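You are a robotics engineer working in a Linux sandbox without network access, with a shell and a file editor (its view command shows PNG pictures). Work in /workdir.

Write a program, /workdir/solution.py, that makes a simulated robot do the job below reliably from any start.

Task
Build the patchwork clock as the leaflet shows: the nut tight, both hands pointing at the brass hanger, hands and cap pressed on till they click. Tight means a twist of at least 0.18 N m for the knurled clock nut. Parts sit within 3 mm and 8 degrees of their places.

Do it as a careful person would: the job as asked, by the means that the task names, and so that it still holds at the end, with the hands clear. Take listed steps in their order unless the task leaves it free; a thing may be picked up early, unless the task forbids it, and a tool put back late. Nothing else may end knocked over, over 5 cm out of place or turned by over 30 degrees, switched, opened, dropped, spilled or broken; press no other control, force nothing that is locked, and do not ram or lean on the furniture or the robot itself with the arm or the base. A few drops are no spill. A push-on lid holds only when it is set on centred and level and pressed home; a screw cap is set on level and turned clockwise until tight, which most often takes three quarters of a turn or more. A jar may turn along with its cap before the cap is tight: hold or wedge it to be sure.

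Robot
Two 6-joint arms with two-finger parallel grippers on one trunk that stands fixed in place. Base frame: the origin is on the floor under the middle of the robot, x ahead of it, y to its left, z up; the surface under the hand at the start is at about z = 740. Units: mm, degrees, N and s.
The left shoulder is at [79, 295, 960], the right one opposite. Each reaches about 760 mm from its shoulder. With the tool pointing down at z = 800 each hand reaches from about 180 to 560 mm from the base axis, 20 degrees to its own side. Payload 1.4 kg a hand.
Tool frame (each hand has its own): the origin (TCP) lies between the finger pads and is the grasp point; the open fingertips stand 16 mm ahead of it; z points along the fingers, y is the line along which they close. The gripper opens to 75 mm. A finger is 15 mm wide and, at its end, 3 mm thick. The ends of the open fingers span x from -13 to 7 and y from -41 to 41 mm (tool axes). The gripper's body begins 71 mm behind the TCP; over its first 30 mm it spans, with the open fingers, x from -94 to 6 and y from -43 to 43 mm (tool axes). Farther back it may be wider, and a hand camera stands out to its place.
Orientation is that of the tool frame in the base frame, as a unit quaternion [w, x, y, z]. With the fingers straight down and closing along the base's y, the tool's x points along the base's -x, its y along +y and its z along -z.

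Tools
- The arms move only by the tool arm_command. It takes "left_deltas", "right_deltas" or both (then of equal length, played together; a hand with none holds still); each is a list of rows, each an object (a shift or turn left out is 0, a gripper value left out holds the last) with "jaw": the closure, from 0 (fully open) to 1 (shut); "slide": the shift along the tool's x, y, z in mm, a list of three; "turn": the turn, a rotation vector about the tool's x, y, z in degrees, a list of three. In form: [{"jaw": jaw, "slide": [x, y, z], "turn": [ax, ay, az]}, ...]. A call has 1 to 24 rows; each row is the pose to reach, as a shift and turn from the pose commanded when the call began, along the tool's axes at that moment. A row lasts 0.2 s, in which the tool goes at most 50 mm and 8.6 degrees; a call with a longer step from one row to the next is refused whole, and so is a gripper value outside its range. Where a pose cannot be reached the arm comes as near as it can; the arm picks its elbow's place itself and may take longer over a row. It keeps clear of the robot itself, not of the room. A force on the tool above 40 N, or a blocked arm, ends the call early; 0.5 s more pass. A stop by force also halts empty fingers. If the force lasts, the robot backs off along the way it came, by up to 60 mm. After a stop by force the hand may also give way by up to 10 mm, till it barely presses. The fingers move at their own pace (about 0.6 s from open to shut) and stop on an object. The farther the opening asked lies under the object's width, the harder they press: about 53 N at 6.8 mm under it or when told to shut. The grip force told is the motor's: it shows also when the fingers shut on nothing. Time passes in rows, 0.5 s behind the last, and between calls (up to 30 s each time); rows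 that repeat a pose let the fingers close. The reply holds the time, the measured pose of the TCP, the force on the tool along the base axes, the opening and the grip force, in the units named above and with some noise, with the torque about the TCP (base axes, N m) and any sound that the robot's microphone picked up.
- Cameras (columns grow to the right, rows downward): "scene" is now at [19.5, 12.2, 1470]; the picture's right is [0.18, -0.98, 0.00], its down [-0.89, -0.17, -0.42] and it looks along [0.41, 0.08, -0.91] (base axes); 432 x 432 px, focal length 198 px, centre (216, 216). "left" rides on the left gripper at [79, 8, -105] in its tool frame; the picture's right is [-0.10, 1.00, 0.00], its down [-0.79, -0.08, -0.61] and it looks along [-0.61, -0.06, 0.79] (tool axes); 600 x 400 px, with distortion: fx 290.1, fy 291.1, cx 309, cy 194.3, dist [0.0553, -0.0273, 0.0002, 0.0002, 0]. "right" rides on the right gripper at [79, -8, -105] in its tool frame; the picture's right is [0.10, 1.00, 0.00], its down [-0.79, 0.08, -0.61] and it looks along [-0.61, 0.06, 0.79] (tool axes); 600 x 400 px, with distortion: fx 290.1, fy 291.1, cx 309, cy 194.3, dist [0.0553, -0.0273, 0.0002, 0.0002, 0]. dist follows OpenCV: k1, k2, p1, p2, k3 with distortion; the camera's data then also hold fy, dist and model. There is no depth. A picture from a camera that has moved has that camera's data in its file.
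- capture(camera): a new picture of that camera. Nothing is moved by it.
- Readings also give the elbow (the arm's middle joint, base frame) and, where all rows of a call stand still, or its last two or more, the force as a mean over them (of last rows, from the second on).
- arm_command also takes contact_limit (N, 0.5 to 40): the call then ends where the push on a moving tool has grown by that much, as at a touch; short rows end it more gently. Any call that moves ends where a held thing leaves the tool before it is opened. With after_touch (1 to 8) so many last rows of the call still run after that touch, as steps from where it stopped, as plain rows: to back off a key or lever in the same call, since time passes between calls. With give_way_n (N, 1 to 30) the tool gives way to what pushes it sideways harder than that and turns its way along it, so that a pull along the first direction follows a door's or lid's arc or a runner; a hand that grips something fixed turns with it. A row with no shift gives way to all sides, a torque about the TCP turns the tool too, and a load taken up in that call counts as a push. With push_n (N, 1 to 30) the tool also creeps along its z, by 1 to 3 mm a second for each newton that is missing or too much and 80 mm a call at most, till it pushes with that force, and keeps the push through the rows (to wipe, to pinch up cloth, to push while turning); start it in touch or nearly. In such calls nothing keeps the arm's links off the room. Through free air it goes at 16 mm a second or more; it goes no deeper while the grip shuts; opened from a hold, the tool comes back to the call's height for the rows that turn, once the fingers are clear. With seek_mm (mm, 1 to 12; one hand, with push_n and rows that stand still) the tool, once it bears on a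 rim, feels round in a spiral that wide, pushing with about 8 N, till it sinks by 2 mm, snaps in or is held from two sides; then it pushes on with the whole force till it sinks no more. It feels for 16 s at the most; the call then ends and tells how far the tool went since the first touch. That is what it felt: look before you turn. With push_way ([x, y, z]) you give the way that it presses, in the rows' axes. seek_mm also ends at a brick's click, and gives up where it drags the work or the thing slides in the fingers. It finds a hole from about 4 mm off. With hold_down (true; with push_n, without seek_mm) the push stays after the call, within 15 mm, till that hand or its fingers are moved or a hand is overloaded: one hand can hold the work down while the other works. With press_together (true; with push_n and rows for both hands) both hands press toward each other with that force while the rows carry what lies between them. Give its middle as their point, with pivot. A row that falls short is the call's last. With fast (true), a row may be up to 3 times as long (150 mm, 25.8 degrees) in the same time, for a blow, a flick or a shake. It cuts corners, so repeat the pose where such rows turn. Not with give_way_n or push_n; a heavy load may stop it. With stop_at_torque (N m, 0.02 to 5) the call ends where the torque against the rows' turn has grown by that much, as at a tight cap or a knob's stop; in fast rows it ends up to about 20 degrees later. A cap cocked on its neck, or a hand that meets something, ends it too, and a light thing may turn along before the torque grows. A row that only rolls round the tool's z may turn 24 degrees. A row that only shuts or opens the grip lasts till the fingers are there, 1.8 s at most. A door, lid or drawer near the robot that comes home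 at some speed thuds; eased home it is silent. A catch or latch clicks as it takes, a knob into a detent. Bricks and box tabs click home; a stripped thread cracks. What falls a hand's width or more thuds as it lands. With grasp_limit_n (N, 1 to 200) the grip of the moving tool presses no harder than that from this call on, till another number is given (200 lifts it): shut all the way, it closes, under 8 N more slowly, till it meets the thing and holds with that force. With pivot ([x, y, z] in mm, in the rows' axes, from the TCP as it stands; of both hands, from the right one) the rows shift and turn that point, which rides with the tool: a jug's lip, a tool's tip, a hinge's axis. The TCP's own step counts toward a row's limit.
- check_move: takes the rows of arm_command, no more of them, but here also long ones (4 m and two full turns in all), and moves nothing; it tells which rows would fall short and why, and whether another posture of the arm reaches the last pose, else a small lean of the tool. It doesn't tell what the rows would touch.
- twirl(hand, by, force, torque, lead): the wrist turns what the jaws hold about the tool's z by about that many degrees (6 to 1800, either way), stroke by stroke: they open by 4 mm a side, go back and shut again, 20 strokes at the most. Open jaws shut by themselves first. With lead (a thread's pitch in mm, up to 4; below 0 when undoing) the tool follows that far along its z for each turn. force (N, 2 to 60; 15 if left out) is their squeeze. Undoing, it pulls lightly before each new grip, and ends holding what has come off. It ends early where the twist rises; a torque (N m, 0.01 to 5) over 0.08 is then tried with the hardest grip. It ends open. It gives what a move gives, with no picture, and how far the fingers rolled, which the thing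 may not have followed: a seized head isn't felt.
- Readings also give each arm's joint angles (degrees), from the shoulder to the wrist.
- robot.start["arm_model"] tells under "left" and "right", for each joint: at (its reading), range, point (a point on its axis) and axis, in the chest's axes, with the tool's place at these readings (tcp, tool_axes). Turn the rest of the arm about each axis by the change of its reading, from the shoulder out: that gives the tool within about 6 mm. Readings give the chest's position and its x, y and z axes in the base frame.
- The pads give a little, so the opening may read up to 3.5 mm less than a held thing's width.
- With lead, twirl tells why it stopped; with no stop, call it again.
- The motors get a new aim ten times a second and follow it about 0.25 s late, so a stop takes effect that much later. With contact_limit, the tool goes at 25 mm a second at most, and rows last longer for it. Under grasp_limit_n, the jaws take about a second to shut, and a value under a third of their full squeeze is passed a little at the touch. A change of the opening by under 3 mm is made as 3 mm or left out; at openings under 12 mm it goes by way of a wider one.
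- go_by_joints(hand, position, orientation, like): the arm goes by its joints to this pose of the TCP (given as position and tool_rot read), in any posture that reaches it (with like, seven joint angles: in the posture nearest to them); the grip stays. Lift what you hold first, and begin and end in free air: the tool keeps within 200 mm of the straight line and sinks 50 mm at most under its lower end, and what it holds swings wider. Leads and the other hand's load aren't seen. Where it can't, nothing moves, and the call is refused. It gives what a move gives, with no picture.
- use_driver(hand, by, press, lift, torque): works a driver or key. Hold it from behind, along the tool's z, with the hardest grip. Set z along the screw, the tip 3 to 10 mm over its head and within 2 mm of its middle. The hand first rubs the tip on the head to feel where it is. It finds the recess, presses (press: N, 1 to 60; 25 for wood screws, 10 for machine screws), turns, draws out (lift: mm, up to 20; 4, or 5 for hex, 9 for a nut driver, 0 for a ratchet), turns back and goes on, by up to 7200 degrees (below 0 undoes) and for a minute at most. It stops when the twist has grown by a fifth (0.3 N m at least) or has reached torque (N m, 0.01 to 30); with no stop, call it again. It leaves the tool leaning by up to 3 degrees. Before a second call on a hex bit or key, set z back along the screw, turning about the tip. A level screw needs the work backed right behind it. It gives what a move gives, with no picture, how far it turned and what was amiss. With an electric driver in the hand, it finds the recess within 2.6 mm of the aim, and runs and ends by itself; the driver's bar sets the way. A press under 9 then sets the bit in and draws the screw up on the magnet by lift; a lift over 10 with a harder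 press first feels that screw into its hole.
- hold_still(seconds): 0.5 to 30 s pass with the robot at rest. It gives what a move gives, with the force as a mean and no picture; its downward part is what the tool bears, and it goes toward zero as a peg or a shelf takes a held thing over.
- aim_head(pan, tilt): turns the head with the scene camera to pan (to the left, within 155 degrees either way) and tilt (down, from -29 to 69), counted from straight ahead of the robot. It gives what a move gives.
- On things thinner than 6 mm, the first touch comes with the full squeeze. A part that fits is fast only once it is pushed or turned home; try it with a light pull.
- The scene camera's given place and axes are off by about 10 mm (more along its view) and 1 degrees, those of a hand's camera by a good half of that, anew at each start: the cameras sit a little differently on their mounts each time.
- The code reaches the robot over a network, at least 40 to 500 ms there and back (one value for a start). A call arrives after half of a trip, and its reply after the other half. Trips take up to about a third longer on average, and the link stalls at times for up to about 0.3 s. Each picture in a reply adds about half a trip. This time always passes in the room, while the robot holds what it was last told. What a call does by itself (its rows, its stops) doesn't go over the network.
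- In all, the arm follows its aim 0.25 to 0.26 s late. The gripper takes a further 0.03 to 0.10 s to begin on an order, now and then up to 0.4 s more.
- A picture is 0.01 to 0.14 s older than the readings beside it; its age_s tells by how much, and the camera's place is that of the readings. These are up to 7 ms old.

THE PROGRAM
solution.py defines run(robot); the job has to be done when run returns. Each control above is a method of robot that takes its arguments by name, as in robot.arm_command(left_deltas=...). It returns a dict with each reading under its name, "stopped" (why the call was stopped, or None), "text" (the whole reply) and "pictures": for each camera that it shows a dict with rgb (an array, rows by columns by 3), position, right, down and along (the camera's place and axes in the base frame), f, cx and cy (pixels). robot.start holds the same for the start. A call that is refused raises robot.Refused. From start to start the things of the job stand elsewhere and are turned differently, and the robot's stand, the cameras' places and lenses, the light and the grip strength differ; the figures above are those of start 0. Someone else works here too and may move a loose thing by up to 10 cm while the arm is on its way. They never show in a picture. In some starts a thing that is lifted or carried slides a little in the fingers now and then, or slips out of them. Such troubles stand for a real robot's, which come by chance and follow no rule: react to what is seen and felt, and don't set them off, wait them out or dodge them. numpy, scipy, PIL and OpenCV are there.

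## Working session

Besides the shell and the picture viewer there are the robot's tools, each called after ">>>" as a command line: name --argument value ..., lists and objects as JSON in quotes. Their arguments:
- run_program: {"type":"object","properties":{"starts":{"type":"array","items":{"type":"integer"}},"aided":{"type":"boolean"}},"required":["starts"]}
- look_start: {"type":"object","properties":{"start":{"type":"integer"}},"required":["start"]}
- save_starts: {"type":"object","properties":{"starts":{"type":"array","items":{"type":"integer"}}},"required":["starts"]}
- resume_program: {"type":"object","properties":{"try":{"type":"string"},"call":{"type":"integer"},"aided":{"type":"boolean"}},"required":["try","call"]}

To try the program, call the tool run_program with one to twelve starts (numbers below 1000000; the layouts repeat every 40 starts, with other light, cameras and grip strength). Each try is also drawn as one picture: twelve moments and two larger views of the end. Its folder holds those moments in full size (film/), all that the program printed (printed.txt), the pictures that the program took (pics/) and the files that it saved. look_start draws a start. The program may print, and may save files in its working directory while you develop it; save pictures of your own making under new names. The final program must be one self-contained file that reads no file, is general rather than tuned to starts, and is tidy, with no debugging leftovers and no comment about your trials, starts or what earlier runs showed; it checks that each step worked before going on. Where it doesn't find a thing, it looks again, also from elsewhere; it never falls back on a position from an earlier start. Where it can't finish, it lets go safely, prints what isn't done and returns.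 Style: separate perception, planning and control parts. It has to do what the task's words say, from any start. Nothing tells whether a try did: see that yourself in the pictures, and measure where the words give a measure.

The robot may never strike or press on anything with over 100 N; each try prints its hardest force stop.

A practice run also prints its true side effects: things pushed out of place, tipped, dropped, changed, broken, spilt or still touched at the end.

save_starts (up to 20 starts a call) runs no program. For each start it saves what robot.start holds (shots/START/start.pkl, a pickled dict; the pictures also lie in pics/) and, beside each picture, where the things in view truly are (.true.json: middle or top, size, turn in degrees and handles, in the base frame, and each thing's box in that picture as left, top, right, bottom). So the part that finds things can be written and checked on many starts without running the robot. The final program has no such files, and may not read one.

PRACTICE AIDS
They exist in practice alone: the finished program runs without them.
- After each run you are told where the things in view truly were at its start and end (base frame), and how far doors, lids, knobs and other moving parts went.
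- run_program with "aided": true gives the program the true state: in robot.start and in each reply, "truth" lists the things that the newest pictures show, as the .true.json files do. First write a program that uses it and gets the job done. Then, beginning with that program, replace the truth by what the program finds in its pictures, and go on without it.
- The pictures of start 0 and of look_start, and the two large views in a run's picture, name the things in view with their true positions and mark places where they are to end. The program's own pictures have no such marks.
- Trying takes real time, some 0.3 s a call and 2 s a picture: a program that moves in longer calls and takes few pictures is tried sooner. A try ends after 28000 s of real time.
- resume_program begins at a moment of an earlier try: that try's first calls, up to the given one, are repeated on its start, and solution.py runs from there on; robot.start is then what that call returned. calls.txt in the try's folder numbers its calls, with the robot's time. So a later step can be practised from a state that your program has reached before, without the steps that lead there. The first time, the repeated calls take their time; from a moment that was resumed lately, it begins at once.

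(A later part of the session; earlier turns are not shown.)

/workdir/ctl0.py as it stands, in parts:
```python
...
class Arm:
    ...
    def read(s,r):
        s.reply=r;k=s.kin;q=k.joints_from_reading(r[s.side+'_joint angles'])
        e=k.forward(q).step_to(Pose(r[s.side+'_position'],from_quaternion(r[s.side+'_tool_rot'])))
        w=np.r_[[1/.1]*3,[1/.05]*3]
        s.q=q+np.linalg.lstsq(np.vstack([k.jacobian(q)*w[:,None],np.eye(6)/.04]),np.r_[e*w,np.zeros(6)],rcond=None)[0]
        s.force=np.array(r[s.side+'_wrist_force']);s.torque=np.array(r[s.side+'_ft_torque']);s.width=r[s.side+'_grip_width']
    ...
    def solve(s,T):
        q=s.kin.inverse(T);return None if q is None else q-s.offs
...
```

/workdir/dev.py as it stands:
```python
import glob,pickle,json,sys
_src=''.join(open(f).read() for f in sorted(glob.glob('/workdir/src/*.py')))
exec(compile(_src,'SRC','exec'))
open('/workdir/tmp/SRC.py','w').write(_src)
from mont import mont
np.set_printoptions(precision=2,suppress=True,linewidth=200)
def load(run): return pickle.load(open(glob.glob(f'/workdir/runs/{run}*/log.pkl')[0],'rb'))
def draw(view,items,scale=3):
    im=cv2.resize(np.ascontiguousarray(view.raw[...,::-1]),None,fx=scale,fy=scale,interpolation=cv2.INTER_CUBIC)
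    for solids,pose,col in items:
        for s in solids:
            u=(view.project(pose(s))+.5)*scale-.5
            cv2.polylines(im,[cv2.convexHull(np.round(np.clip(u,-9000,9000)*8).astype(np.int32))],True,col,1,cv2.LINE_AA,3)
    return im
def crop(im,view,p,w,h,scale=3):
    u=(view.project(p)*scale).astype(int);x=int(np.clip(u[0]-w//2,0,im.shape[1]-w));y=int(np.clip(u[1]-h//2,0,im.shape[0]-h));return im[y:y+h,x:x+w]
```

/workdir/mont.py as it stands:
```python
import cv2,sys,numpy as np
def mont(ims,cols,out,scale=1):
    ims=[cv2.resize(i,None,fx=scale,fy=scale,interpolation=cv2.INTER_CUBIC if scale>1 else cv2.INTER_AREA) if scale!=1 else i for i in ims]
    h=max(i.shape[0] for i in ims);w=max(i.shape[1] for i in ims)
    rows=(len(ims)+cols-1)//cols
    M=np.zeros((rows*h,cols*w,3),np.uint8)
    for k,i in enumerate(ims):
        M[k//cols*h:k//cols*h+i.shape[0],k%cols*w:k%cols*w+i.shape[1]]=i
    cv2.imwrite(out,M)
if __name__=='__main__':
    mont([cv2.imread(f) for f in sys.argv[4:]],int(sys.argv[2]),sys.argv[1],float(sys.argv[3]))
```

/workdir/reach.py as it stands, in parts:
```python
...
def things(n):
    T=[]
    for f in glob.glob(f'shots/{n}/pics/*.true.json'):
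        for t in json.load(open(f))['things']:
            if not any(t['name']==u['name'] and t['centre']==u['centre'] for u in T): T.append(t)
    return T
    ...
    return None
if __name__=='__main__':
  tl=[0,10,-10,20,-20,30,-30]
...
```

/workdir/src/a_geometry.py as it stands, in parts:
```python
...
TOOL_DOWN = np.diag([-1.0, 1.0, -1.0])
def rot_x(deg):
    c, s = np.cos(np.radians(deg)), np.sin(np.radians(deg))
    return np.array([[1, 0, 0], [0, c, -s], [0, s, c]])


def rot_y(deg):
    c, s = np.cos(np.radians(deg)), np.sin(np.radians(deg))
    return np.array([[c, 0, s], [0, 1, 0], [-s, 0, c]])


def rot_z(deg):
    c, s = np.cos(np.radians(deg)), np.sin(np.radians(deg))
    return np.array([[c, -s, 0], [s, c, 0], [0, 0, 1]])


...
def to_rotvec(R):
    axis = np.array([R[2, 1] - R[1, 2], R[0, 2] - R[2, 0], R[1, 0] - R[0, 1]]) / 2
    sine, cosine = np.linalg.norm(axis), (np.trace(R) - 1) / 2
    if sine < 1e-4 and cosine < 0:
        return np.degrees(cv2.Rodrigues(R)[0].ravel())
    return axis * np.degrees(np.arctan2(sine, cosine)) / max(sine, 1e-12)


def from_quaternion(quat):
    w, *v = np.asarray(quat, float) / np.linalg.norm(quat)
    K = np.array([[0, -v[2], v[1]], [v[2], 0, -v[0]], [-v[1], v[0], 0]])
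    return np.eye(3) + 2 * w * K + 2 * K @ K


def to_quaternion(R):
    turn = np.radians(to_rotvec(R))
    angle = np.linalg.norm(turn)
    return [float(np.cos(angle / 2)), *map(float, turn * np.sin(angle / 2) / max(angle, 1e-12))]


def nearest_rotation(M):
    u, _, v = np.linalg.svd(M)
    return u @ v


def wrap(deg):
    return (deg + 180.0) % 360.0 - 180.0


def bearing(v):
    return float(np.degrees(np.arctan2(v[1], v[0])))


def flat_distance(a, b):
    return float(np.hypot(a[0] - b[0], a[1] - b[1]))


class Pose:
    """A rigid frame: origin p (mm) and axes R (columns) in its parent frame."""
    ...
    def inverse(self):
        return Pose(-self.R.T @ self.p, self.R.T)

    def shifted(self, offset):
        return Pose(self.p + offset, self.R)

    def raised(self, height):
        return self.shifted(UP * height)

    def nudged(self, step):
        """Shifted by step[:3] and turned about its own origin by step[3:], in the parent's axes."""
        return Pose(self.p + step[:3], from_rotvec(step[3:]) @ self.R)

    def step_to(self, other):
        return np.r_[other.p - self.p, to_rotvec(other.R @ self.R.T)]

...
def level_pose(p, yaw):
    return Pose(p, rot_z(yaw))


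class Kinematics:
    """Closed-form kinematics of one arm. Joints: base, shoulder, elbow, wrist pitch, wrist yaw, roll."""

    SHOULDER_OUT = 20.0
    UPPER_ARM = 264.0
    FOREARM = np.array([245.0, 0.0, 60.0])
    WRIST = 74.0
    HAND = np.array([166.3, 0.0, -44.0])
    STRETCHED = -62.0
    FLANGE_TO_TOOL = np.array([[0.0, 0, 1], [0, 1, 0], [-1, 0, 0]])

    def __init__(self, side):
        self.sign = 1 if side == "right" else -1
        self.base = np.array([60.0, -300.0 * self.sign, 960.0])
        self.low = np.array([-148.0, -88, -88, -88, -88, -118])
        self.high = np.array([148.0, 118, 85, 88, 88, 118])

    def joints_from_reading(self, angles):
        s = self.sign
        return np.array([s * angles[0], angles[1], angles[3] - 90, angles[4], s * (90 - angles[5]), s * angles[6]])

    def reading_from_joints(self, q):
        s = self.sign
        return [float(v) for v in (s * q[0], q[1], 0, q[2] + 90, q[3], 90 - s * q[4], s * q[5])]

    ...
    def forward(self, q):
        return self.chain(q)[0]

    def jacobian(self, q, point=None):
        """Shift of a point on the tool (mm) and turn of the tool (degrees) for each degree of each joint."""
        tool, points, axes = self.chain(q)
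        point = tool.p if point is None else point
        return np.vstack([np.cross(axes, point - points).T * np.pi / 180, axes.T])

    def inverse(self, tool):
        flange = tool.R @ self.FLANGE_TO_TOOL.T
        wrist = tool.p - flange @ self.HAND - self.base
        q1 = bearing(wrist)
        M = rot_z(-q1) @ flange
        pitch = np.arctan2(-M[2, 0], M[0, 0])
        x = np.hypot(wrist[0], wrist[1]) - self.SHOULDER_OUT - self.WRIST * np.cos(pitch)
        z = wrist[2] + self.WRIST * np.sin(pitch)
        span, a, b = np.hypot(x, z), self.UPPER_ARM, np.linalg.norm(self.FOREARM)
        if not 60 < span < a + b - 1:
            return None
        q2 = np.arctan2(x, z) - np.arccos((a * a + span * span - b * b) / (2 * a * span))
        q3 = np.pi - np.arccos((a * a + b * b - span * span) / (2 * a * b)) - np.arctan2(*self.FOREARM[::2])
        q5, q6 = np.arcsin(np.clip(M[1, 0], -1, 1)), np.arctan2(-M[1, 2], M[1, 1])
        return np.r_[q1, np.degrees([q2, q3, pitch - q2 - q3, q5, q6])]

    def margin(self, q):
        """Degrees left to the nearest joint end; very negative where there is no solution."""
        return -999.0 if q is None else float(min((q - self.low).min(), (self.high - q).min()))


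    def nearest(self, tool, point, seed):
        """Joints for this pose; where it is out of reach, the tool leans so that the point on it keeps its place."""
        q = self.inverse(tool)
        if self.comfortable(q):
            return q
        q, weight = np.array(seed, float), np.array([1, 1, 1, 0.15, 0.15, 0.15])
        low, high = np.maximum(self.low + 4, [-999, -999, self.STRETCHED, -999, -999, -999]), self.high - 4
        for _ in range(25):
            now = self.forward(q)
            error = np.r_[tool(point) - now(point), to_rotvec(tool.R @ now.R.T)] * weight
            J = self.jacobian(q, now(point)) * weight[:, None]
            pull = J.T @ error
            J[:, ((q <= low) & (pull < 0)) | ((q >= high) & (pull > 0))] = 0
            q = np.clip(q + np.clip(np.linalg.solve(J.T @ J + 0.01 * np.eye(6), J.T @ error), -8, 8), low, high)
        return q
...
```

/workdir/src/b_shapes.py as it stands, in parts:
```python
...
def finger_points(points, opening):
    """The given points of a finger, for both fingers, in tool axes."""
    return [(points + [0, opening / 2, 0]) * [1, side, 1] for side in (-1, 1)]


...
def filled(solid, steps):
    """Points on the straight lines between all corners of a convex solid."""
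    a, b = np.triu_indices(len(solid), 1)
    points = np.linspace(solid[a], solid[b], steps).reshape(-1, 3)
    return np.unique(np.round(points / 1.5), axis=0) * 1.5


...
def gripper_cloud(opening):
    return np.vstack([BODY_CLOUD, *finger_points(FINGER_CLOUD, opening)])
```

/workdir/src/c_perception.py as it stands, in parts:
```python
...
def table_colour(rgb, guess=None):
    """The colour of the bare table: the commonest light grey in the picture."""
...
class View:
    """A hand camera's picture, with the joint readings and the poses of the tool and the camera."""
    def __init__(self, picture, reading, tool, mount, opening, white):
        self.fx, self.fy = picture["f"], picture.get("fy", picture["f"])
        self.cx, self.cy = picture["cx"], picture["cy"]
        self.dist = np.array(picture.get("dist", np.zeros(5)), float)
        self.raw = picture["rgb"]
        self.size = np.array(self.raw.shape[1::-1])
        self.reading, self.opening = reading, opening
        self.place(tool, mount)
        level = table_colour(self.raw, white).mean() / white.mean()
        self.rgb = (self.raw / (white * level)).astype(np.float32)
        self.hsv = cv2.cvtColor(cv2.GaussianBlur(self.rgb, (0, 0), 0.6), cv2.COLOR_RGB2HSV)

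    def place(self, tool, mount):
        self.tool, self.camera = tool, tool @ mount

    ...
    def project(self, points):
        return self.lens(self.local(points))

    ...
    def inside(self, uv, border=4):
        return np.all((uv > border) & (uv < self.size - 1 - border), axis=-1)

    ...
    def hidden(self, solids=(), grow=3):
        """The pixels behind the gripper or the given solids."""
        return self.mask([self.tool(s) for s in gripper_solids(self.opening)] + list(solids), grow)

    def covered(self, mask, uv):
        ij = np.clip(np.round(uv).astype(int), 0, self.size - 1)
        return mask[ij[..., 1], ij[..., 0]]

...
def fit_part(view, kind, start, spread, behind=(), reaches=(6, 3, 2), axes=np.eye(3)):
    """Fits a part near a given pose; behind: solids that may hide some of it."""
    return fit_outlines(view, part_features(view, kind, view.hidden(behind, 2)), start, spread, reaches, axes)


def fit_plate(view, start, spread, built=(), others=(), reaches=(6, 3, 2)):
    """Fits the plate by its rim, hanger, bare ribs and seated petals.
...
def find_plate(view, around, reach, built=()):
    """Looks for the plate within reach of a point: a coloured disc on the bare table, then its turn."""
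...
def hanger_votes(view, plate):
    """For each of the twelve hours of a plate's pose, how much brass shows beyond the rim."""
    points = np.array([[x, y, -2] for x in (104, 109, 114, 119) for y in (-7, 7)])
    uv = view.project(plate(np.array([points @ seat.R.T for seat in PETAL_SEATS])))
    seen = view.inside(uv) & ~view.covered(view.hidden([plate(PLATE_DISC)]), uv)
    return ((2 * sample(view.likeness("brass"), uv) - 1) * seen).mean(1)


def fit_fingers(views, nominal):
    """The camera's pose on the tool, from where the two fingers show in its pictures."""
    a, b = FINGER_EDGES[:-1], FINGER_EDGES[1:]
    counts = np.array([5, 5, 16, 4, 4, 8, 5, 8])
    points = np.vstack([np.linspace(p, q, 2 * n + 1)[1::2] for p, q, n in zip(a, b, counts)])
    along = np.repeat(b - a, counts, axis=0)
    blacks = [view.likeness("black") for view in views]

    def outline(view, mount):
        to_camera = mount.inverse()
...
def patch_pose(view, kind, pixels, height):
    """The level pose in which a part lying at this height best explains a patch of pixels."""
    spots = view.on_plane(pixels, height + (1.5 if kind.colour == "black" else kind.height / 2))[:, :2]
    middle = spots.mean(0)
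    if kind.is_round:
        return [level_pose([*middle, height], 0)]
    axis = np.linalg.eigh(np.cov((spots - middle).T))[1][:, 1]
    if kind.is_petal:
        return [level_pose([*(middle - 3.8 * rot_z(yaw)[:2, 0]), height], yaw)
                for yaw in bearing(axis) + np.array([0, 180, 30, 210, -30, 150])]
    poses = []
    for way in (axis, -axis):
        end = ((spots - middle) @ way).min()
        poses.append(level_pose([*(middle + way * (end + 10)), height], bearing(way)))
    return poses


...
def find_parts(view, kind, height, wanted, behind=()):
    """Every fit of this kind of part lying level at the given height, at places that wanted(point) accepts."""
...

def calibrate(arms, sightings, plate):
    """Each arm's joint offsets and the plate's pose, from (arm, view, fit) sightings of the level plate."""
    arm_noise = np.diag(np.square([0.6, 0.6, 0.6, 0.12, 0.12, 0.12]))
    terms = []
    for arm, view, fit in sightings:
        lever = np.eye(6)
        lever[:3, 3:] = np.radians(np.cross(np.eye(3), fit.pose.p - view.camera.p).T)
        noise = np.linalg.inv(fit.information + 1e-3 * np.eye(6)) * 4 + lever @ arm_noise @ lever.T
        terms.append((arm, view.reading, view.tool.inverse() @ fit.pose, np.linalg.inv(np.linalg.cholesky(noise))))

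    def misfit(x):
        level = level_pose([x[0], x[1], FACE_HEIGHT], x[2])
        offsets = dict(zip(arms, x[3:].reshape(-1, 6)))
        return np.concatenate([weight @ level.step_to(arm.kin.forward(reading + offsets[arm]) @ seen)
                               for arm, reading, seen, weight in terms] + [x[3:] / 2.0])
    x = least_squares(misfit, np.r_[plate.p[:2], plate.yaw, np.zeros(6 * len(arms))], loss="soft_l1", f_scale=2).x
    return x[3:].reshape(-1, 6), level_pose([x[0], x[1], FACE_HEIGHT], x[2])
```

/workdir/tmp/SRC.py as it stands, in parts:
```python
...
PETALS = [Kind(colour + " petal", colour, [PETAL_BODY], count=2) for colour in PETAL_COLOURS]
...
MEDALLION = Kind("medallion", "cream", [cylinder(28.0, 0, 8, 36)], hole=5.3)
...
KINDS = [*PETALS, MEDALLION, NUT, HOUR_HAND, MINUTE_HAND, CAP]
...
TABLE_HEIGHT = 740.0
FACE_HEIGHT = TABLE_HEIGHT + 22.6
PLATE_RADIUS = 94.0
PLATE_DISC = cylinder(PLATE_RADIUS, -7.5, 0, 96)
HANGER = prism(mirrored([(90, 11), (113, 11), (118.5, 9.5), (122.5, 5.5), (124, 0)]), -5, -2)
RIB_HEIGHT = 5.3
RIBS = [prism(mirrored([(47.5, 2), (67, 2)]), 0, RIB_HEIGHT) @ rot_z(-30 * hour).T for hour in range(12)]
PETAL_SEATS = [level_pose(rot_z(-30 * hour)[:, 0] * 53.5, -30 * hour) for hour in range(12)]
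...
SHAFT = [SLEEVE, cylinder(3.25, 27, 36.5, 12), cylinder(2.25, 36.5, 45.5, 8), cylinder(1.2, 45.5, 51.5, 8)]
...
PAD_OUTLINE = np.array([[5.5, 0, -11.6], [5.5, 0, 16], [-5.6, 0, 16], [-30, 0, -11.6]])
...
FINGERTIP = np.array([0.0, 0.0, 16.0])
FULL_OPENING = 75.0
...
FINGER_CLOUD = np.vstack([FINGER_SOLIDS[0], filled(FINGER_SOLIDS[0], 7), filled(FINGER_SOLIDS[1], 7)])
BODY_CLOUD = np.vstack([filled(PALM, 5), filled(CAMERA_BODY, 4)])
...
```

>>> run_program --starts '[7]' --aided true

```text
start 7: the program ran to its end; ended at 122 s after 66 calls; force stops 0; side effects: none; picture: runs/009_start7/film.png
truly, at the start (base frame, mm): clock back plate middle [395.0, 75.0, 777.0], turned -90.0 degrees; red fabric petal middle [364.0, 242.0, 746.0], turned 121.0 degrees; yellow fabric petal middle [265.0, 241.0, 746.0], turned 11.0 degrees; green fabric petal middle [308.0, -185.0, 746.0], turned -2.0 degrees; blue fabric petal middle [214.0, 539.0, 746.0], turned -158.0 degrees; purple fabric petal middle [196.0, 109.0, 746.0], turned 51.0 degrees; pink fabric petal middle [557.0, -175.0, 746.0], turned 39.0 degrees; red fabric petal middle [211.0, 321.0, 746.0], turned -95.0 degrees; yellow fabric petal middle [456.0, -434.0, 746.0], turned -57.0 degrees; green fabric petal middle [435.0, 480.0, 746.0], turned 29.0 degrees; blue fabric petal middle [291.0, -73.0, 746.0], turned -45.0 degrees; purple fabric petal middle [575.0, -289.0, 746.0], turned 53.0 degrees; pink fabric petal middle [255.0, 430.0, 746.0], turned -141.0 degrees; centre medallion middle [413.0, 385.0, 744.0], turned -135.0 degrees; knurled clock nut middle [319.0, 345.0, 744.0], turned -4.0 degrees; short hour hand middle [230.0, -236.0, 743.0], turned -57.0 degrees
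truly, at the end (base frame, mm): clock back plate middle [395.0, 75.0, 777.0], turned -90.0 degrees; red fabric petal middle [364.0, 242.0, 746.0], turned 121.0 degrees; yellow fabric petal middle [265.0, 241.0, 746.0], turned 11.0 degrees; green fabric petal middle [308.0, -185.0, 746.0], turned -2.0 degrees; blue fabric petal middle [214.0, 539.0, 746.0], turned -158.0 degrees; purple fabric petal middle [196.0, 109.0, 746.0], turned 51.0 degrees; pink fabric petal middle [557.0, -175.0, 746.0], turned 39.0 degrees; red fabric petal middle [211.0, 321.0, 746.0], turned -95.0 degrees; yellow fabric petal middle [456.0, -434.0, 746.0], turned -57.0 degrees; green fabric petal middle [435.0, 480.0, 746.0], turned 29.0 degrees; blue fabric petal middle [291.0, -73.0, 746.0], turned -45.0 degrees; purple fabric petal middle [575.0, -289.0, 746.0], turned 53.0 degrees; pink fabric petal middle [255.0, 430.0, 746.0], turned -141.0 degrees; centre medallion middle [413.0, 385.0, 744.0], turned -135.0 degrees; knurled clock nut middle [319.0, 345.0, 744.0], turned -4.0 degrees; short hour hand middle [230.0, -236.0, 743.0], turned -57.0 degrees
1 -1.5 [0.  1.2 2.4 5.1] [1.02 0.99 0.95 0.94]
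1 1.5 [0.  1.2 2.4 5.1] [1.07 1.06 1.04 1.03]
2 -2 [0.  1.2 2.4 5.1] [1.59 1.55 1.52 1.47]
2 2 [0.  1.2 2.4 5.1] [0.92 0.81 0.79 0.77]
3 -1 [0.  1.2 2.4 5.1] [1.23 0.73 0.73 0.73]
3 1 [0.  1.2 2.4 5.1] [1.   0.46 0.46 0.43]
3 -4 [0.  1.3 2.5 5.2] [1.92 0.94 0.94 0.94]
3 4 [0.  1.1 2.4 5. ] [1.79 0.86 0.86 0.79]
4 -1 [0.  1.2 2.4 5.1] [0.98 0.58 0.58 0.57]
4 1 [0.  1.2 2.4 5.1] [0.97 0.74 0.74 0.74]
4 -4 [0.  1.2 2.4 5.1] [2.07 0.99 0.98 0.99]
4 4 [0.  1.1 2.3 5. ] [1.81 0.73 0.73 0.69]
5 -2 [0.  1.2 2.4 5.1] [1.31 0.51 0.51 0.5 ]
5 2 [0.  1.1 2.3 5. ] [1.22 0.69 0.69 0.69]
5 -7 [0.  1.2 2.4 5.1] [2.89 0.81 0.81 0.81]
5 7 [0.  1.2 2.4 5.1] [2.61 0.61 0.61 0.61]
```

```bash
cd /workdir; cat > src/d_planning.py <<'E'


# ======================================================================== planning

HOVER = 42.0            # height from which a part or a seat is looked at before going down to it
RELAY_COST = 14.0       # what setting a part down and gripping it anew is worth, in the units of a stance's cost


class Part:
    """A loose part and where it was last seen."""

    def __init__(self, kind, pose):
        self.kind, self.pose = kind, pose

    @property
    def on_table(self):
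        return self.pose.p[2] < TABLE_HEIGHT + 6 and self.pose.tilt < 4


class Heights:
    """A map of how high things stand, each grown sideways by a margin."""

    CELL = 2.0

    def __init__(self, solids, margin):
        self.grid = np.full((500, 900), TABLE_HEIGHT, np.float32)
        for solid in sorted(solids, key=lambda s: s[:, 2].max()):
            outline, top = cv2.convexHull(self.cells(solid)[:, ::-1].astype(np.int32)), float(solid[:, 2].max())
            cv2.fillConvexPoly(self.grid, outline, top)
            cv2.polylines(self.grid, [outline], True, top, max(int(2 * margin / self.CELL), 1))

    def cells(self, points):
        return np.clip(np.round(points[:, :2] / self.CELL).astype(int) + [0, 450], 0, [499, 899])

    def clearance(self, points):
        return float((points[:, 2] - self.grid[tuple(self.cells(points).T)]).min())


class Scene:
    """What is known of the table: the plate, the parts built onto it, and the loose parts."""

    def __init__(self):
        self.plate = None
        self.built = []
        self.loose = []
        self.spread = np.zeros((0, 2), np.float32)

    @property
    def level_plate(self):
        return level_pose([*self.plate.p[:2], FACE_HEIGHT], self.plate.yaw)

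    @property
    def safe_x(self):
        """How far out the tool may cross the table without nearing the leaflet behind the plate."""
        return 440.0 if self.plate is None else self.plate.p[0] + 60

    def plate_solids(self, bare=False):
        if self.plate is None:
            return []
        on_it = [] if bare else RIBS + [solid for kind, seat in self.built for solid in kind.at(seat)]
        return [self.level_plate(solid) for solid in [PLATE_DISC, HANGER, *SHAFT, *on_it]]

    def solids(self, without=None, bare=False):
        return self.plate_solids(bare) + [s for p in self.loose if p is not without for s in p.kind.at(p.pose)]

    def free_spots(self, part):
        """Places between the things seen on the table that leave room around this part."""
        hull = cv2.convexHull(self.spread)
        spots = []
        for x in np.arange(200.0, self.safe_x + 60, 20):
            for y in np.arange(-420.0, 480, 20):
                room = min([flat_distance((x, y), other.pose.p) - other.kind.radius
                            for other in self.loose if other is not part]
                           + [flat_distance((x, y), self.plate.p) - PLATE_RADIUS - 20,
                              flat_distance((x, y), self.plate(HANGER.mean(0))) - 20]) - part.kind.radius
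                if room > 12 and cv2.pointPolygonTest(hull, (x, y), True) > (part.kind.radius - 30):
                    spots.append((np.array([x, y, TABLE_HEIGHT]), room))
        return spots


class Grip:
    """The tool's pose in a part's frame. The fingers close level; the tool leans about their closing line."""

    def __init__(self, kind, middle, across, span, lean, exact=True):
        self.span, self.lean, self.exact = span, lean, exact
        self.opening = min(span + 14, FULL_OPENING)
        leaning = rot_y(-lean) @ TOOL_DOWN
        pad = PAD_OUTLINE @ leaning.T
        lowest = pad[:, 2].argmin()
        # A petal is held by its top half, so that the inner finger stays clear of its neighbours.
        tips, chord = (5.3, 5.2) if kind.is_petal and exact else (2.0, 5.0) if kind.is_petal else (0.0, 3.5)
        ends = [np.interp(pad[lowest, 2] + chord, side[:, 2], side[:, 0]) for side in (pad[lowest::-1], pad[lowest:])]
        self.tool = level_pose([*middle, 0], across - 90) @ Pose([-np.mean(ends), 0, tips - pad[lowest, 2]], leaning)


def grips_of(kind):
    leans = range(0, 46, 5)
    if kind.is_round:
        return [Grip(kind, (0, 0), 90, 2 * kind.radius, lean) for lean in leans]
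    if kind.is_hand:
        return [Grip(kind, (0, 0), way + skew, 18.0, lean)
                for way in (90, -90) for skew in (0, -22, 22) for lean in leans]
    lengthwise = [Grip(kind, (0, 0), way, 58.4, lean, 15 <= lean <= 35) for way in (0, 180) for lean in leans]
    crosswise = [((-3.2, 5.6), 24, 57.0), ((6.8, 3.2), 50, 43.0), ((14.9, 1.0), 75, 36.0)]
    return lengthwise + [Grip(kind, (x, y * side), way + across * side, span, lean, False)
                         for (x, y), across, span in crosswise for side in (1, -1) for way in (0, 180)
                         for lean in (25, 35, 40, 45)]


GRIPS = {kind: grips_of(kind) for kind in KINDS}


class Stance:
    """An arm with a grip on a part in a given pose. Its cost is infinite where the arm can't do that."""

    def __init__(self, arm, kind, pose, grip, safe_x):
        self.arm, self.pose, self.grip = arm, pose, grip
        self.tool = pose @ grip.tool
        self.cost = np.inf
        self.q = arm.kin.inverse(self.tool)
        if not arm.can_hold(self.q) or not arm.can_hold(arm.kin.inverse(self.tool.raised(15))):
            return
        if pose.p[1] * arm.kin.sign > 140:
            return
        body = self.tool(BODY_CLOUD)
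        overhang = max(body[:, 0].max() - max(safe_x + 90, pose.p[0] + 45), 0)
        overhang += max(abs(body[:, 1]).max() - max(520, abs(pose.p[1]) + 45), 0)
        self.cost = (0.2 * abs(grip.lean - (20 if kind.is_petal else 5)) + 0.5 * overhang + 3 * (not grip.exact)
                     + 0.4 * max(14 - arm.kin.margin(self.q), 0) + 0.25 * max(-42 - self.q[2], 0)
                     + 0.01 * abs(self.q[5]) + 0.03 * max(260 - flat_distance(pose.p, arm.kin.base), 0))

    def is_clear(self, heights, opening):
        fingers = np.vstack(finger_points(FINGER_CLOUD, opening))
        return heights.clearance(self.tool(fingers)) > -2 and heights.clearance(self.tool(BODY_CLOUD)) > 6


def turns_of(kind, pose, step=15):
    """The poses that are as good as this one."""
    return [pose @ level_pose([0, 0, 0], yaw) for yaw in range(0, 360, step)] if kind.is_round else [pose]


def stances(scene, arms, kind, poses, grips, heights, opening=None):
    found = [Stance(arm, kind, pose, grip, scene.safe_x) for arm in arms for pose in poses for grip in grips]
    return sorted((s for s in found if s.cost < np.inf and s.is_clear(heights, opening or s.grip.opening)),
                  key=lambda s: s.cost)


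def pick_stances(scene, arms, part):
    heights = Heights(scene.solids(without=part, bare=not part.on_table), 3)
    return stances(scene, arms, part.kind, turns_of(part.kind, part.pose), GRIPS[part.kind], heights)


def seat_stances(scene, arms, kind, seat):
    """Ways to hold a part at its seat. A petal that is out of level reach is canted, its near end first."""
    heights = Heights(scene.solids(bare=True), 1)
    grips = [grip for grip in GRIPS[kind] if grip.exact]
    pose = scene.level_plate @ seat
    for cant in (0, 3, 6, 9) if kind.is_petal else (0,):
        poses = [pose @ Pose([0, 0, 29 * np.sin(np.radians(cant))], rot_y(-cant))] if cant else turns_of(kind, pose)
        found = stances(scene, arms, kind, poses, grips, heights, grips[0].span + 3)
        if found:
            return found
    return []


class Plan:
    """One carry: a part goes from a stance to its seat or, with no seat, to a better place on the table."""

    def __init__(self, part, start, end, seat, cost):
        self.part, self.start, self.end, self.seat, self.cost = part, start, end, seat, cost


def best_pair(starts, ends):
    cheapest = {}
    for end in ends:
        cheapest.setdefault((end.arm, end.grip), end)
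    pairs = [(start, cheapest[start.arm, start.grip]) for start in starts if (start.arm, start.grip) in cheapest]
    return min(pairs, key=lambda pair: pair[0].cost + 2 * pair[1].cost, default=None)


def plan_relay(scene, part, starts, ends):
    """Where to set a part down so that one of the best grips for its seat can take it up."""
    def distinct(options, limit):
        chosen = {}
        for option in options:
            chosen.setdefault((option.arm, option.grip), option)
        return list(chosen.values())[:limit]

    kind, heights = part.kind, Heights(scene.solids(without=part), 8)
    ends = distinct([end for end in ends if end.cost < ends[0].cost + 3], 3)
    starts = distinct([start for start in starts if start.arm is ends[0].arm], 2) + distinct(starts, 3)

    def awkwardness(spot, room):
        return (sum(abs(flat_distance(spot, s.arm.kin.base) - 350) for s in (starts[-1], ends[0]))
                + 0.3 * flat_distance(spot, part.pose.p) - 3 * min(room, 45))

    best = None
    for count, (spot, _) in enumerate(sorted(scene.free_spots(part), key=lambda s: awkwardness(*s))[:150]):
        if best and count > 10:
            break
        poses = [level_pose(spot, yaw) for yaw in range(0, 360, 20)]
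        for group in [poses] if kind.is_round else [[pose] for pose in poses]:
            downs, ups = ([(Stance(s.arm, kind, pose, s.grip, scene.safe_x), s) for s in side for pose in group]
                          for side in (starts, ends))
            downs, ups = ([(here.cost + there.cost, here, there) for here, there in side
                           if here.cost < np.inf and here.is_clear(heights, here.grip.opening)]
                          for side in (downs, ups))
            if downs and ups:
                (down_cost, down, start), (up_cost, _, _) = (min(side, key=lambda o: o[0]) for side in (downs, ups))
                if best is None or down_cost + 2 * up_cost < best.cost:
                    best = Plan(part, start, down, None, down_cost + 2 * up_cost)
    return best


def plan_carry(scene, arms, parts, seats, regrip=False):
    """The next carry for these alike parts and their free seats; None if there is no way."""
    starts = {part: pick_stances(scene, arms, part) for part in parts}
    ends = {seat: seat_stances(scene, arms, parts[0].kind, seat) for seat in seats}
    options = []
    for part in filter(starts.get, parts):
        for seat in filter(ends.get, seats):
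            relay_cost = starts[part][0].cost + 2 * ends[seat][0].cost + RELAY_COST
            options.append((relay_cost - 2 * ends[seat][0].cost, part, seat, None))
            pair = best_pair(starts[part], ends[seat])
            if pair and part.on_table and not regrip:
                options.append((pair[0].cost + 2 * (pair[1].cost - ends[seat][0].cost), part, seat, pair))

    def with_the_rest(option):
        rest = [other[0] for other in options if other[1] is not option[1] and other[2] is not option[2]]
        return 1.01 * option[0] + min(rest, default=0)

    for cost, part, seat, pair in sorted(options, key=with_the_rest):
        plan = Plan(part, *pair, seat, cost) if pair else plan_relay(scene, part, starts[part], ends[seat])
        if plan:
            return plan
    return None


def view_poses(scene, arm, target, distance, lowest):
    """Tool poses, with their joints, from which a point shows in the free upper part of the picture."""
    sight = np.array([-0.33, 0.0, 0.944])
    found = []
    for lean in range(-20, 51, 10):
        for roll in range(-90, 91, 30):
            for aside in (-20, 0, 20):
                R = rot_z(bearing(target - arm.kin.base)) @ rot_x(aside) @ rot_y(-lean) @ rot_z(roll) @ TOOL_DOWN
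                tool = Pose(target - distance * R @ sight - R @ arm.mount.p, R)
                q = arm.kin.inverse(tool)
                if (arm.kin.margin(q) > 8 and arm.can_hold(q) and tool.p[2] > lowest
                        and 190 < tool.p[0] < scene.safe_x and -500 < tool.p[1] * -arm.kin.sign - 300 + 400 - 500 + 0
                        and -90 < -arm.kin.sign * tool.p[1] < 470):
                    slant = np.degrees(np.arccos(-(R @ sight)[2]))
                    found.append((slant + 0.25 * abs(roll) + 0.3 * abs(aside), tool, q))
    return [(tool, q) for _, tool, q in sorted(found, key=lambda f: f[0])]


def varied(poses, count):
    """Of (tool, joints) pairs, those whose joints differ the most."""
    chosen = poses[:1]
    while len(chosen) < min(count, len(poses)):
        chosen.append(max(poses, key=lambda p: min(np.linalg.norm((p[1] - c[1]) * [2, 1, 1, 1, 1.5, 0.5])
                                                   for c in chosen)))
    return sorted(chosen, key=lambda p: p[1][5])


def air_path(scene, arm, goal, load):
    """Joint waypoints to a tool pose that keep the gripper, and the points of its load, over everything."""
    kin, start = arm.kin, arm.tool
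    corners = [start, goal]
    if flat_distance(start.p, goal.p) > 110:
        corners[1:1] = [pose.shifted([min(scene.safe_x - pose(FINGERTIP)[0], 0), 0, 0]) for pose in (start, goal)]
    joints = [arm.q]
    for pose in corners[1:]:
        joints.append(kin.nearest(pose, FINGERTIP, arm.seed_for(pose)))
    poses, seeds = [], []
    for a, b, qa, qb in zip(corners, corners[1:], joints, joints[1:]):
        steps = int(max(np.linalg.norm(a.p - b.p) / 20, abs(qb - qa).max() / 6)) + 1
        for share in np.linspace(0, 1, steps + 1)[bool(poses):]:
            seeds.append(qa + (qb - qa) * share)
            pose = kin.forward(seeds[-1])
            poses.append(pose.shifted(a(FINGERTIP) + (b(FINGERTIP) - a(FINGERTIP)) * share - pose(FINGERTIP)))
    heights = Heights(scene.solids(), 22)
    cloud = np.vstack([gripper_cloud(arm.opening), *load])
    need = np.array([max(14 - heights.clearance(pose(cloud)), 0) for pose in poses])
    apart = abs(np.subtract.outer(np.arange(len(poses)), np.arange(len(poses))))
    lift = np.maximum(need - 12 * np.maximum(apart - 2, 0), 0).max(1)
    poses = ([poses[0].raised(h) for h in np.arange(8, lift[0], 8)] + [p.raised(h) for p, h in zip(poses, lift)]
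             + [poses[-1].raised(h) for h in np.arange(0, lift[-1], 8)[::-1]])
    path = [arm.q]
    for pose in poses:
        path.append(kin.nearest(pose, FINGERTIP, path[-1]))
    return path[1:]
E
python - <<'E'
p='/workdir/src/d_planning.py';s=open(p).read()
s=s.replace(""" and -500 < tool.p[1] * -arm.kin.sign - 300 + 400 - 500 + 0
                        and -90""",""" and -90""").replace("    poses, seeds = [], []\n","    poses = []\n").replace("""            seeds.append(qa + (qb - qa) * share)
            pose = kin.forward(seeds[-1])
""","""            pose = kin.forward(qa + (qb - qa) * share)
""").replace("""    joints = [arm.q]
    for pose in corners[1:]:
        joints.append(kin.nearest(pose, FINGERTIP, arm.seed_for(pose)))
""","""    joints = [arm.q] + [kin.nearest(pose, FINGERTIP) for pose in corners[1:]]
""").replace("""    path = [arm.q]
    for pose in poses:
        path.append(kin.nearest(pose, FINGERTIP, path[-1]))
    return path[1:]
""","""    return [kin.nearest(pose, FINGERTIP) for pose in poses]
""")
open(p,'w').write(s)
p='/workdir/src/a_geometry.py';s=open(p).read()
a=s.index("    def inverse(self, tool):")
s=s[:a]+'''    def inverse(self, tool):
        """The joints for a pose, whatever their ranges; the arm is stretched out toward a pose beyond its reach."""
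        flange = tool.R @ self.FLANGE_TO_TOOL.T
        wrist = tool.p - flange @ self.HAND - self.base
        q1 = bearing(wrist)
        M = rot_z(-q1) @ flange
        pitch = np.arctan2(-M[2, 0], M[0, 0])
        x = np.hypot(wrist[0], wrist[1]) - self.SHOULDER_OUT - self.WRIST * np.cos(pitch)
        z = wrist[2] + self.WRIST * np.sin(pitch)
        a, b = self.UPPER_ARM, np.hypot(*self.FOREARM[::2])
        span = min(max(np.hypot(x, z), 40), a + b - 0.1)
        q2 = np.arctan2(x, z) - np.arccos((a * a + span * span - b * b) / (2 * a * span))
        q3 = np.pi - np.arccos((a * a + b * b - span * span) / (2 * a * b)) - np.arctan2(*self.FOREARM[::2])
        q5, q6 = np.arcsin(min(max(M[1, 0], -1), 1)), np.arctan2(-M[1, 2], M[1, 1])
        return np.r_[q1, np.degrees([q2, q3, pitch - q2 - q3, q5, q6])]

    def margin(self, q):
        """Degrees left to the nearest end of a joint's range."""
        return float(min((q - self.low).min(), (self.high - q).min()))

    def nearest(self, tool, point):
        """Joints for a pose; where it is out of reach, the tool leans so that the point on it keeps its place."""
        q, low, high = self.inverse(tool), self.low + 3, self.high - 3
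        if self.margin(q) >= 3:
            return q
        q, weight = np.clip(q, low, high), np.array([1, 1, 1, 0.15, 0.15, 0.15])
        for _ in range(15):
            now = self.forward(q)
            error = np.r_[tool(point) - now(point), to_rotvec(tool.R @ now.R.T)] * weight
            J = self.jacobian(q, now(point)) * weight[:, None]
            pull = J.T @ error
            J[:, ((q <= low) & (pull < 0)) | ((q >= high) & (pull > 0))] = 0
            q = np.clip(q + np.clip(np.linalg.solve(J.T @ J + 0.01 * np.eye(6), J.T @ error), -8, 8), low, high)
        return q
'''
s=s.replace("    STRETCHED = -62.0\n","").replace("""        self.low = np.array([-148.0, -88, -88, -88, -88, -118])
        self.high = np.array([148.0, 118, 85, 88, 88, 118])
""","""        self.low = np.array([-148.0, -88, -68, -88, -88, -118])
        self.high = np.array([148.0, 118, 85, 88, 88, 118])
        self.offsets = np.zeros(6)      # true joint angles less the readings
""")
s=s.replace("""        return float(min((q - self.low).min(), (self.high - q).min()))""","""        return float(min((q - self.offsets - self.low).min(), (self.high + self.offsets - q).min()))""")
s=s.replace("self.inverse(tool), self.low + 3, self.high - 3","self.inverse(tool), self.low + self.offsets + 3, self.high + self.offsets - 3")
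open(p,'w').write(s)
p='/workdir/src/d_planning.py';s=open(p).read()
s=s.replace("if not arm.can_hold(self.q) or not arm.can_hold(arm.kin.inverse(self.tool.raised(15))):","if arm.kin.margin(self.q) < 5 or arm.kin.margin(arm.kin.inverse(self.tool.raised(15))) < 4:")
s=s.replace("arm.kin.margin(q) > 8 and arm.can_hold(q) and","arm.kin.margin(q) > 8 and")
open(p,'w').write(s)
E
cat > src/e_control.py <<'E'


# ======================================================================== control


class Trouble(Exception):
    """A step did not go as planned."""


class Arm:
    """One arm, driven joint by joint so that friction and springiness can be made up for."""

    FRICTION = np.array([0.4, 1.1, 0.85, 0.7, 0.7, 0.62])       # degrees by which each joint trails its command
    STIFFNESS = np.array([80.0, 80, 80, 10, 10, 10])            # N m per radian
    SHOULDER, WRIST = 1, [3, 4, 5]

    def __init__(self, robot, side):
        self.robot, self.side, self.kin = robot, side, Kinematics(side)
        self.note(robot.start)
        picture = robot.start["pictures"][side]
        axes = nearest_rotation(np.column_stack([picture["right"], picture["down"], picture["along"]]))
        self.mount = self.kin.forward(self.reading).inverse() @ Pose(picture["position"], axes)
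        self.white = table_colour(picture["rgb"])
        self.command = self.reading.copy()
        self.in_step = False                                    # whether self.command is known to be the robot's
        self.way = np.zeros(6)                                  # the way each joint was last driven
        self.lag = {1: self.FRICTION.copy(), -1: -self.FRICTION}
        self.sounds = ""

    def note(self, reply):
        """Takes the readings of a reply; the joint angles are refined by the finer reading of the tool's pose."""
        side, kin = self.side, self.kin
        q = kin.joints_from_reading(reply[side + "_joint angles"])
        error = kin.forward(q).step_to(Pose(reply[side + "_position"], from_quaternion(reply[side + "_tool_rot"])))
        weight = np.repeat([10.0, 20.0], 3)
        rows = np.vstack([kin.jacobian(q) * weight[:, None], 25 * np.eye(6)])
        self.reading = q + np.linalg.lstsq(rows, np.r_[error * weight, np.zeros(6)], rcond=None)[0]
        self.opening = float(np.clip(reply[side + "_grip_width"], 0, FULL_OPENING))
        self.force = np.array(reply.get(side + "_mean force", reply[side + "_wrist_force"]))
        self.torque = np.array(reply[side + "_ft_torque"])

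    @property
    def q(self):
        return self.reading + self.kin.offsets

    @property
    def tool(self):
        return self.kin.forward(self.q)

    @property
    def slack(self):
        """The command under which no joint pushes either way."""
        return self.reading + (self.lag[1] + self.lag[-1]) / 2

    def look(self):
        picture = self.robot.capture(camera=self.side)["pictures"][self.side]
        return View(picture, self.reading, self.tool, self.mount, self.opening, self.white)

    def send(self, commands, jaw=None, **options):
        """Plays joint commands as rows of tool poses."""
        kin, rows, last = self.kin, [], self.command
        for command in np.clip(commands, kin.low - [0, 0, 4, 1, 1, 1], kin.high + 1):
            step = kin.forward(last).step_to(kin.forward(command))
            count = int(max(np.linalg.norm(step[:3]) / 42, np.linalg.norm(step[3:]) / 7.5,
                            (abs(command - last) / [8, 8, 8, 6, 6, 8]).max())) + 1
            rows += list(np.linspace(last, command, count + 1)[1:])
            last = command
        for first in range(0, len(rows), 24):
            origin = kin.forward(self.command).inverse()
            deltas = [{"slide": pose.p.tolist(), "turn": to_rotvec(pose.R).tolist()}
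                      for pose in (origin @ kin.forward(row) for row in rows[first:first + 24])]
            if jaw is not None:
                deltas[0]["jaw"] = float(jaw)
            reply = self.robot.arm_command(**{self.side + "_deltas": deltas}, **options)
            self.note(reply)
            self.sounds += reply["text"]
            self.command = rows[first:first + 24][-1]
            if reply["stopped"]:
                self.command, self.way, self.in_step = self.slack, np.zeros(6), False
                raise Trouble(f"the {self.side} arm stopped: {reply['stopped']}")

    def get_in_step(self):
        """Gives the arm an absolute command for where it stands, so that its command is known again."""
        command = np.clip(self.slack, self.kin.low + 1, self.kin.high - 1)
        pose = self.kin.forward(command)
        self.note(self.robot.go_by_joints(hand=self.side, position=pose.p.tolist(), orientation=to_quaternion(pose.R),
                                          like=self.kin.reading_from_joints(command)))
        self.command, self.way, self.in_step = command, np.zeros(6), True

    def follow(self, path, rest=3, jaw=None):
        """Goes through joint waypoints, a row each, leading each joint by its friction and the wrist by a row."""
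        before = self.reading.copy()
        at, command, commands = before, self.command, []
        for goal in np.array(path) - self.kin.offsets:
            moves = abs(goal - at) > 0.08
            self.way = np.where(moves, np.sign(goal - at), self.way)
            at = np.where(moves, goal, at)
            command = np.where(moves, goal + np.where(self.way > 0, self.lag[1], self.lag[-1]), command)
            commands.append(command)
        commands = np.array(commands[:1] + commands + [command] * rest)
        commands[0, :3] = self.command[:3]
        commands[:-1, 3:] = commands[1:, 3:]
        self.send(commands, jaw)
        for way in (1, -1) if rest >= 3 else ():
            driven = (self.way == way) & ((self.reading - before) * way > 0.3)
            self.lag[way] += 0.3 * driven * np.clip(self.command - self.reading - self.lag[way], -0.5, 0.5)

    def line(self, goal, step=5.0, rest=3):
        """Takes the tool straight to a pose, by so many millimetres a row."""
        start = self.tool
        change = start.step_to(goal)
        count = int(max(np.linalg.norm(change[:3]) / step, np.linalg.norm(change[3:]) / 3)) + 1
        self.follow([self.kin.nearest(start.nudged(change * share), FINGERTIP)
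                     for share in np.linspace(0, 1, count + 1)[1:]], rest)

    def relax(self):
        self.send([self.slack] * 2)
        self.way = np.zeros(6)

    def rise(self, height, rest=3):
        """Lets go of any push and goes straight up, gently at first."""
        start = self.tool
        self.command, commanded = self.slack, self.command
        heights = [h for h in (1, 2.5, 5, 8) if h < height] + list(np.arange(12, height, 7)) + [height]
        path = [self.kin.nearest(start.raised(h), FINGERTIP) for h in heights]
        self.command = commanded
        self.relax()
        self.follow(path, rest)

    def nudge(self, change, rows=1):
        """Turns joints by small angles: winds each up to where it slips, and then on."""
        way = np.where(abs(change) > 0.02, np.sign(change), 0)
        wound = self.reading + 0.85 * np.where(way > 0, self.lag[1], self.lag[-1])
        start = np.where((way == self.way) & ((self.command - wound) * way > 0), self.command, wound)
        start = np.where(way != 0, start, self.command)
        self.way = np.where(way != 0, way, self.way)
        self.send([start + change * share for share in np.linspace(0, 1, rows + 1)[1:]] + [start + change] * 2)

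    def landing(self, point, place, turn=None):
        """The wrist's turns after which the shoulder alone lowers a point on the tool to a place, and their effect."""
        tool = self.tool
        joints = [self.SHOULDER] + (self.WRIST[:2] if turn is None else self.WRIST)
        J = self.kin.jacobian(self.q, tool(point))
        error = np.r_[place - tool(point), 0, 0, 0 if turn is None else wrap(turn - bearing(tool.R[:, 1]))]
        rows = [0, 1, 2] if turn is None else [0, 1, 2, 5]
        change = np.zeros(6)
        change[joints] = np.linalg.solve(J[np.ix_(rows, joints)], error[rows])
        change[self.SHOULDER] = 0
        effect = J @ change
        return change, max(np.hypot(*effect[:2]), 0 if turn is None else 0.3 * abs(effect[5]))

    def aim(self, point, place, tolerance, turn=None):
        """Sets the wrist for a landing; turn: the bearing of the fingers' closing line. Tells how far off it was."""
        change, first = self.landing(point, place, turn)
        miss = first
        for _ in range(7):
            if miss < tolerance:
                break
            self.nudge(change)
            change, miss = self.landing(point, place, turn)
        return first

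    def sink(self, point, height):
        """Lowers a point on the tool to a height, or against what stops it, by the shoulder alone."""
        here = self.tool(point)
        change = np.zeros(6)
        change[self.SHOULDER] = (height - here[2]) / self.kin.jacobian(self.q, here)[2, self.SHOULDER]
        self.nudge(change, int(abs(height - here[2]) / 1.5) + 1)

    def press(self, point, force, torque=(0, 0, 0), rows=3):
        """Winds the joints up so that a point on the tool pushes with a force (N) and a torque (N m)."""
        J = self.kin.jacobian(self.q, self.tool(point))
        load = np.degrees(J[:3].T @ force) / 1000 + J[3:].T @ torque
        spring = np.degrees(load / self.STIFFNESS)
        self.way = np.sign(spring) * (abs(spring) > 0.3)
        goal = self.slack + spring + np.clip(spring, -self.FRICTION, self.FRICTION) * [0, 1, 1, 0, 0, 0]
        self.send(list(np.linspace(self.command, goal, rows + 1)[1:]) + [goal] * 2)

    def open(self, opening):
        self.send([self.command] * 2, 1 - min(opening, FULL_OPENING) / FULL_OPENING)

    def squeeze(self, force):
        self.send([self.command] * 4, 1, grasp_limit_n=force)
E
python - <<'E'
p='/workdir/src/e_control.py';s=open(p).read()
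s=s.replace("""        self.command, commanded = self.slack, self.command
        heights = [h""","""        heights = [h""").replace("        self.command = commanded\n","")
open(p,'w').write(s)
E
cat > src/f_task.py <<'E'


# ======================================================================== the job


class Hold:
    """A part in the fingers: its pose on the tool, and how surely its height there is known."""

    def __init__(self, arm, part, grip, pose, height_spread):
        self.arm, self.part, self.kind, self.grip = arm, part, part.kind, grip
        self.pose = self.expected = pose
        self.height_spread, self.width, self.agreement = height_spread, arm.opening, 0.0

    @property
    def where(self):
        return self.arm.tool @ self.pose

    def tool_for(self, pose):
        return pose @ self.pose.inverse()

    def fit(self, view, start, spread, reaches):
        start = view.tool @ start
        closing, up = view.tool.R[:, 1], start.R[:, 2]
        axes = nearest_rotation(np.column_stack([np.cross(closing, up), closing, up]))
        return fit_part(view, self.kind, start, spread, (), reaches, axes)

    def measure(self, view):
        """Refits the part in the fingers, allowing for its having slid."""
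        spin = 0.1 if self.kind.is_round else 4
        fit = self.fit(view, self.expected, [1.5, 0.6, self.height_spread, 0.7, 1.5, spin], (4, 3, 2))
        if fit.agreement < max(0.8 * self.agreement, 0.5):
            starts = [Pose([x, 0, z]) @ self.pose for x in (-5, 0, 5) for z in (0, 5)]
            slid = max((self.fit(view, start, [4, 0.6, 3, 2, 8, 2 * spin], (9, 5, 3, 2)) for start in starts),
                       key=lambda f: f.agreement)
            if slid.agreement > fit.agreement + 0.1:
                fit, self.expected, self.height_spread = slid, view.tool.inverse() @ slid.pose, 1.5
        if fit.agreement < 0.35:
            raise Trouble(f"the {self.kind.name} does not show in the fingers")
        self.pose, self.agreement = view.tool.inverse() @ fit.pose, max(fit.agreement, 0.9 * self.agreement)


class Builder:
    """Builds the clock step by step, checking each step in the hand cameras' pictures."""

    def __init__(self, robot):
        self.arms = [Arm(robot, side) for side in ("left", "right")]
        self.scene = Scene()
        self.hold = None

    # ---------------------------------------------------------------- moving about

    def travel(self, arm, tool, opening=None):
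        load = [filled(self.hold.pose(s), 3) for s in self.hold.kind.solids] if self.hold else []
        if not arm.in_step:
            arm.get_in_step()
        jaw = None if opening is None else 1 - opening / FULL_OPENING
        arm.follow(air_path(self.scene, arm, tool, load), jaw=jaw)

    def park(self, arm):
        home = Pose([250, -380 * arm.kin.sign, 930], TOOL_DOWN)
        if np.linalg.norm(arm.tool.p - home.p) > 25:
            self.travel(arm, home, FULL_OPENING)

    def use(self, arm):
        for other in self.arms:
            if other is not arm:
                self.park(other)

    # ---------------------------------------------------------------- finding things

    def look_at(self, arm, target, distance):
        poses = view_poses(self.scene, arm, np.array(target, float), distance, 860)
        if not poses:
            return None
        self.use(arm)
        self.travel(arm, poses[0][0], FULL_OPENING)
        return arm.look()

    def sweep(self, arm, shift=0.0):
        """Pictures of this arm's half of the table."""
        targets = [(x, 420) for x in (220, 350, 490, 660)] + [(x, 120) for x in (660, 490, 350, 220)]
        views = [self.look_at(arm, [x + shift, -arm.kin.sign * (y + shift), TABLE_HEIGHT], max(340, x - 200))
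                 for x, y in targets]
        return [view for view in views if view]

    def take_stock(self):
        """Looks over the table, calibrates both arms on the plate and lists the parts."""
        scene, views = self.scene, {}
        for arm in self.arms:
            views[arm] = self.sweep(arm)
            arm.white = np.median([table_colour(view.raw) for view in views[arm]], axis=0)
            arm.mount = fit_fingers(views[arm][:3], arm.mount)
            views[arm] = [View(v.picture, v.reading, v.tool, arm.mount, v.opening, arm.white) for v in views[arm]]
        found = [find_plate(view, [450, 0], 320) for arm in self.arms for view in views[arm]]
        if not any(found):
            raise Trouble("the plate is nowhere to be seen")
        scene.plate = max(filter(None, found), key=lambda fit: fit.points).pose
        for arm in self.arms[::-1]:
            self.use(arm)
            poses = [pose for distance in (260, 330, 420, 500)
                     for pose in view_poses(scene, arm, scene.level_plate.p, distance, 870)[:25]]
            for tool, _ in varied(poses, 6):
                self.travel(arm, tool)
                views[arm].append(arm.look())
        self.calibrate(views)
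        self.list_parts([view for arm in self.arms for view in views[arm]], KINDS)
        scene.spread = np.float32([part.pose.p[:2] for part in scene.loose] + list(scene.plate(PLATE_DISC)[:, :2]))

    def calibrate(self, views):
        scene, sightings = self.scene, []
        for arm in self.arms:
            for view in views[arm]:
                fit = find_plate(view, scene.plate.p, 60)
                if fit and fit.agreement > 0.6 and fit.visible > 0.5:
                    hours = round(wrap(scene.plate.yaw - fit.pose.yaw) / 30)
                    fit.pose = fit.pose @ level_pose([0, 0, 0], 30 * hours)
                    sightings.append((arm, view, fit))
        offsets, plate = calibrate(self.arms, sightings, scene.plate)
        hanger = sum(hanger_votes(view, fit.pose) for _, view, fit in sightings).argmax()
        scene.plate = plate @ Pose(R=PETAL_SEATS[hanger].R)
        for arm, found in zip(self.arms, offsets):
            arm.kin.offsets = found
            for view in views[arm]:
                view.place(arm.kin.forward(view.reading + found), arm.mount)

    def list_parts(self, views, kinds):
        """Adds the likeliest sightings of these kinds to the loose parts, as many as are missing."""
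        scene = self.scene
        for kind, pose in gather_sightings(views, kinds, scene.level_plate, scene.plate_solids()):
            have = sum(part.kind is kind for part in scene.loose) + sum(built is kind for built, _ in scene.built)
            if have < kind.count and all(flat_distance(pose.p, part.pose.p) > 20 for part in scene.loose):
                scene.loose.append(Part(kind, pose))

    def sight_part(self, arm, part):
        """Finds a part from the pose in which the arm hovers over it."""
        view, known = arm.look(), part.pose
        fits = find_parts(view, part.kind, TABLE_HEIGHT, lambda p: flat_distance(p, known.p) < 130)
        fits = [fit for fit in fits if all(flat_distance(fit.pose.p, other.pose.p) > 20
                                           for other in self.scene.loose if other is not part)]
        if not fits:
            self.scene.loose.remove(part)
            raise Trouble(f"the {part.kind.name} is no longer there")
        pose = min(fits, key=lambda fit: flat_distance(fit.pose.p, known.p)).pose
        part.pose = level_pose([*pose.p[:2], TABLE_HEIGHT], known.yaw if part.kind.is_round else pose.yaw)
        if flat_distance(pose.p, known.p) > 15 or abs(wrap(part.pose.yaw - known.yaw)) > 8:
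            raise Trouble(f"the {part.kind.name} has moved")
        return Pose(pose.p, part.pose.R)

    def sight_plate(self, view, near=False):
        """Refits the plate as this arm sees it now."""
        scene = self.scene
        others = self.hold.kind.at(view.tool @ self.hold.pose) if self.hold else []
        if near:
            fit = fit_plate(view, scene.plate, [2, 2, 1.5, 0.3, 0.3, 0.5], scene.built, others, (5, 3, 2))
        else:
            fit = fit_plate(view, scene.level_plate, [5, 5, 4, 0.5, 0.5, 1.5], scene.built, others, (10, 5, 3, 2))
        if fit.agreement < 0.5 or fit.points < 40:
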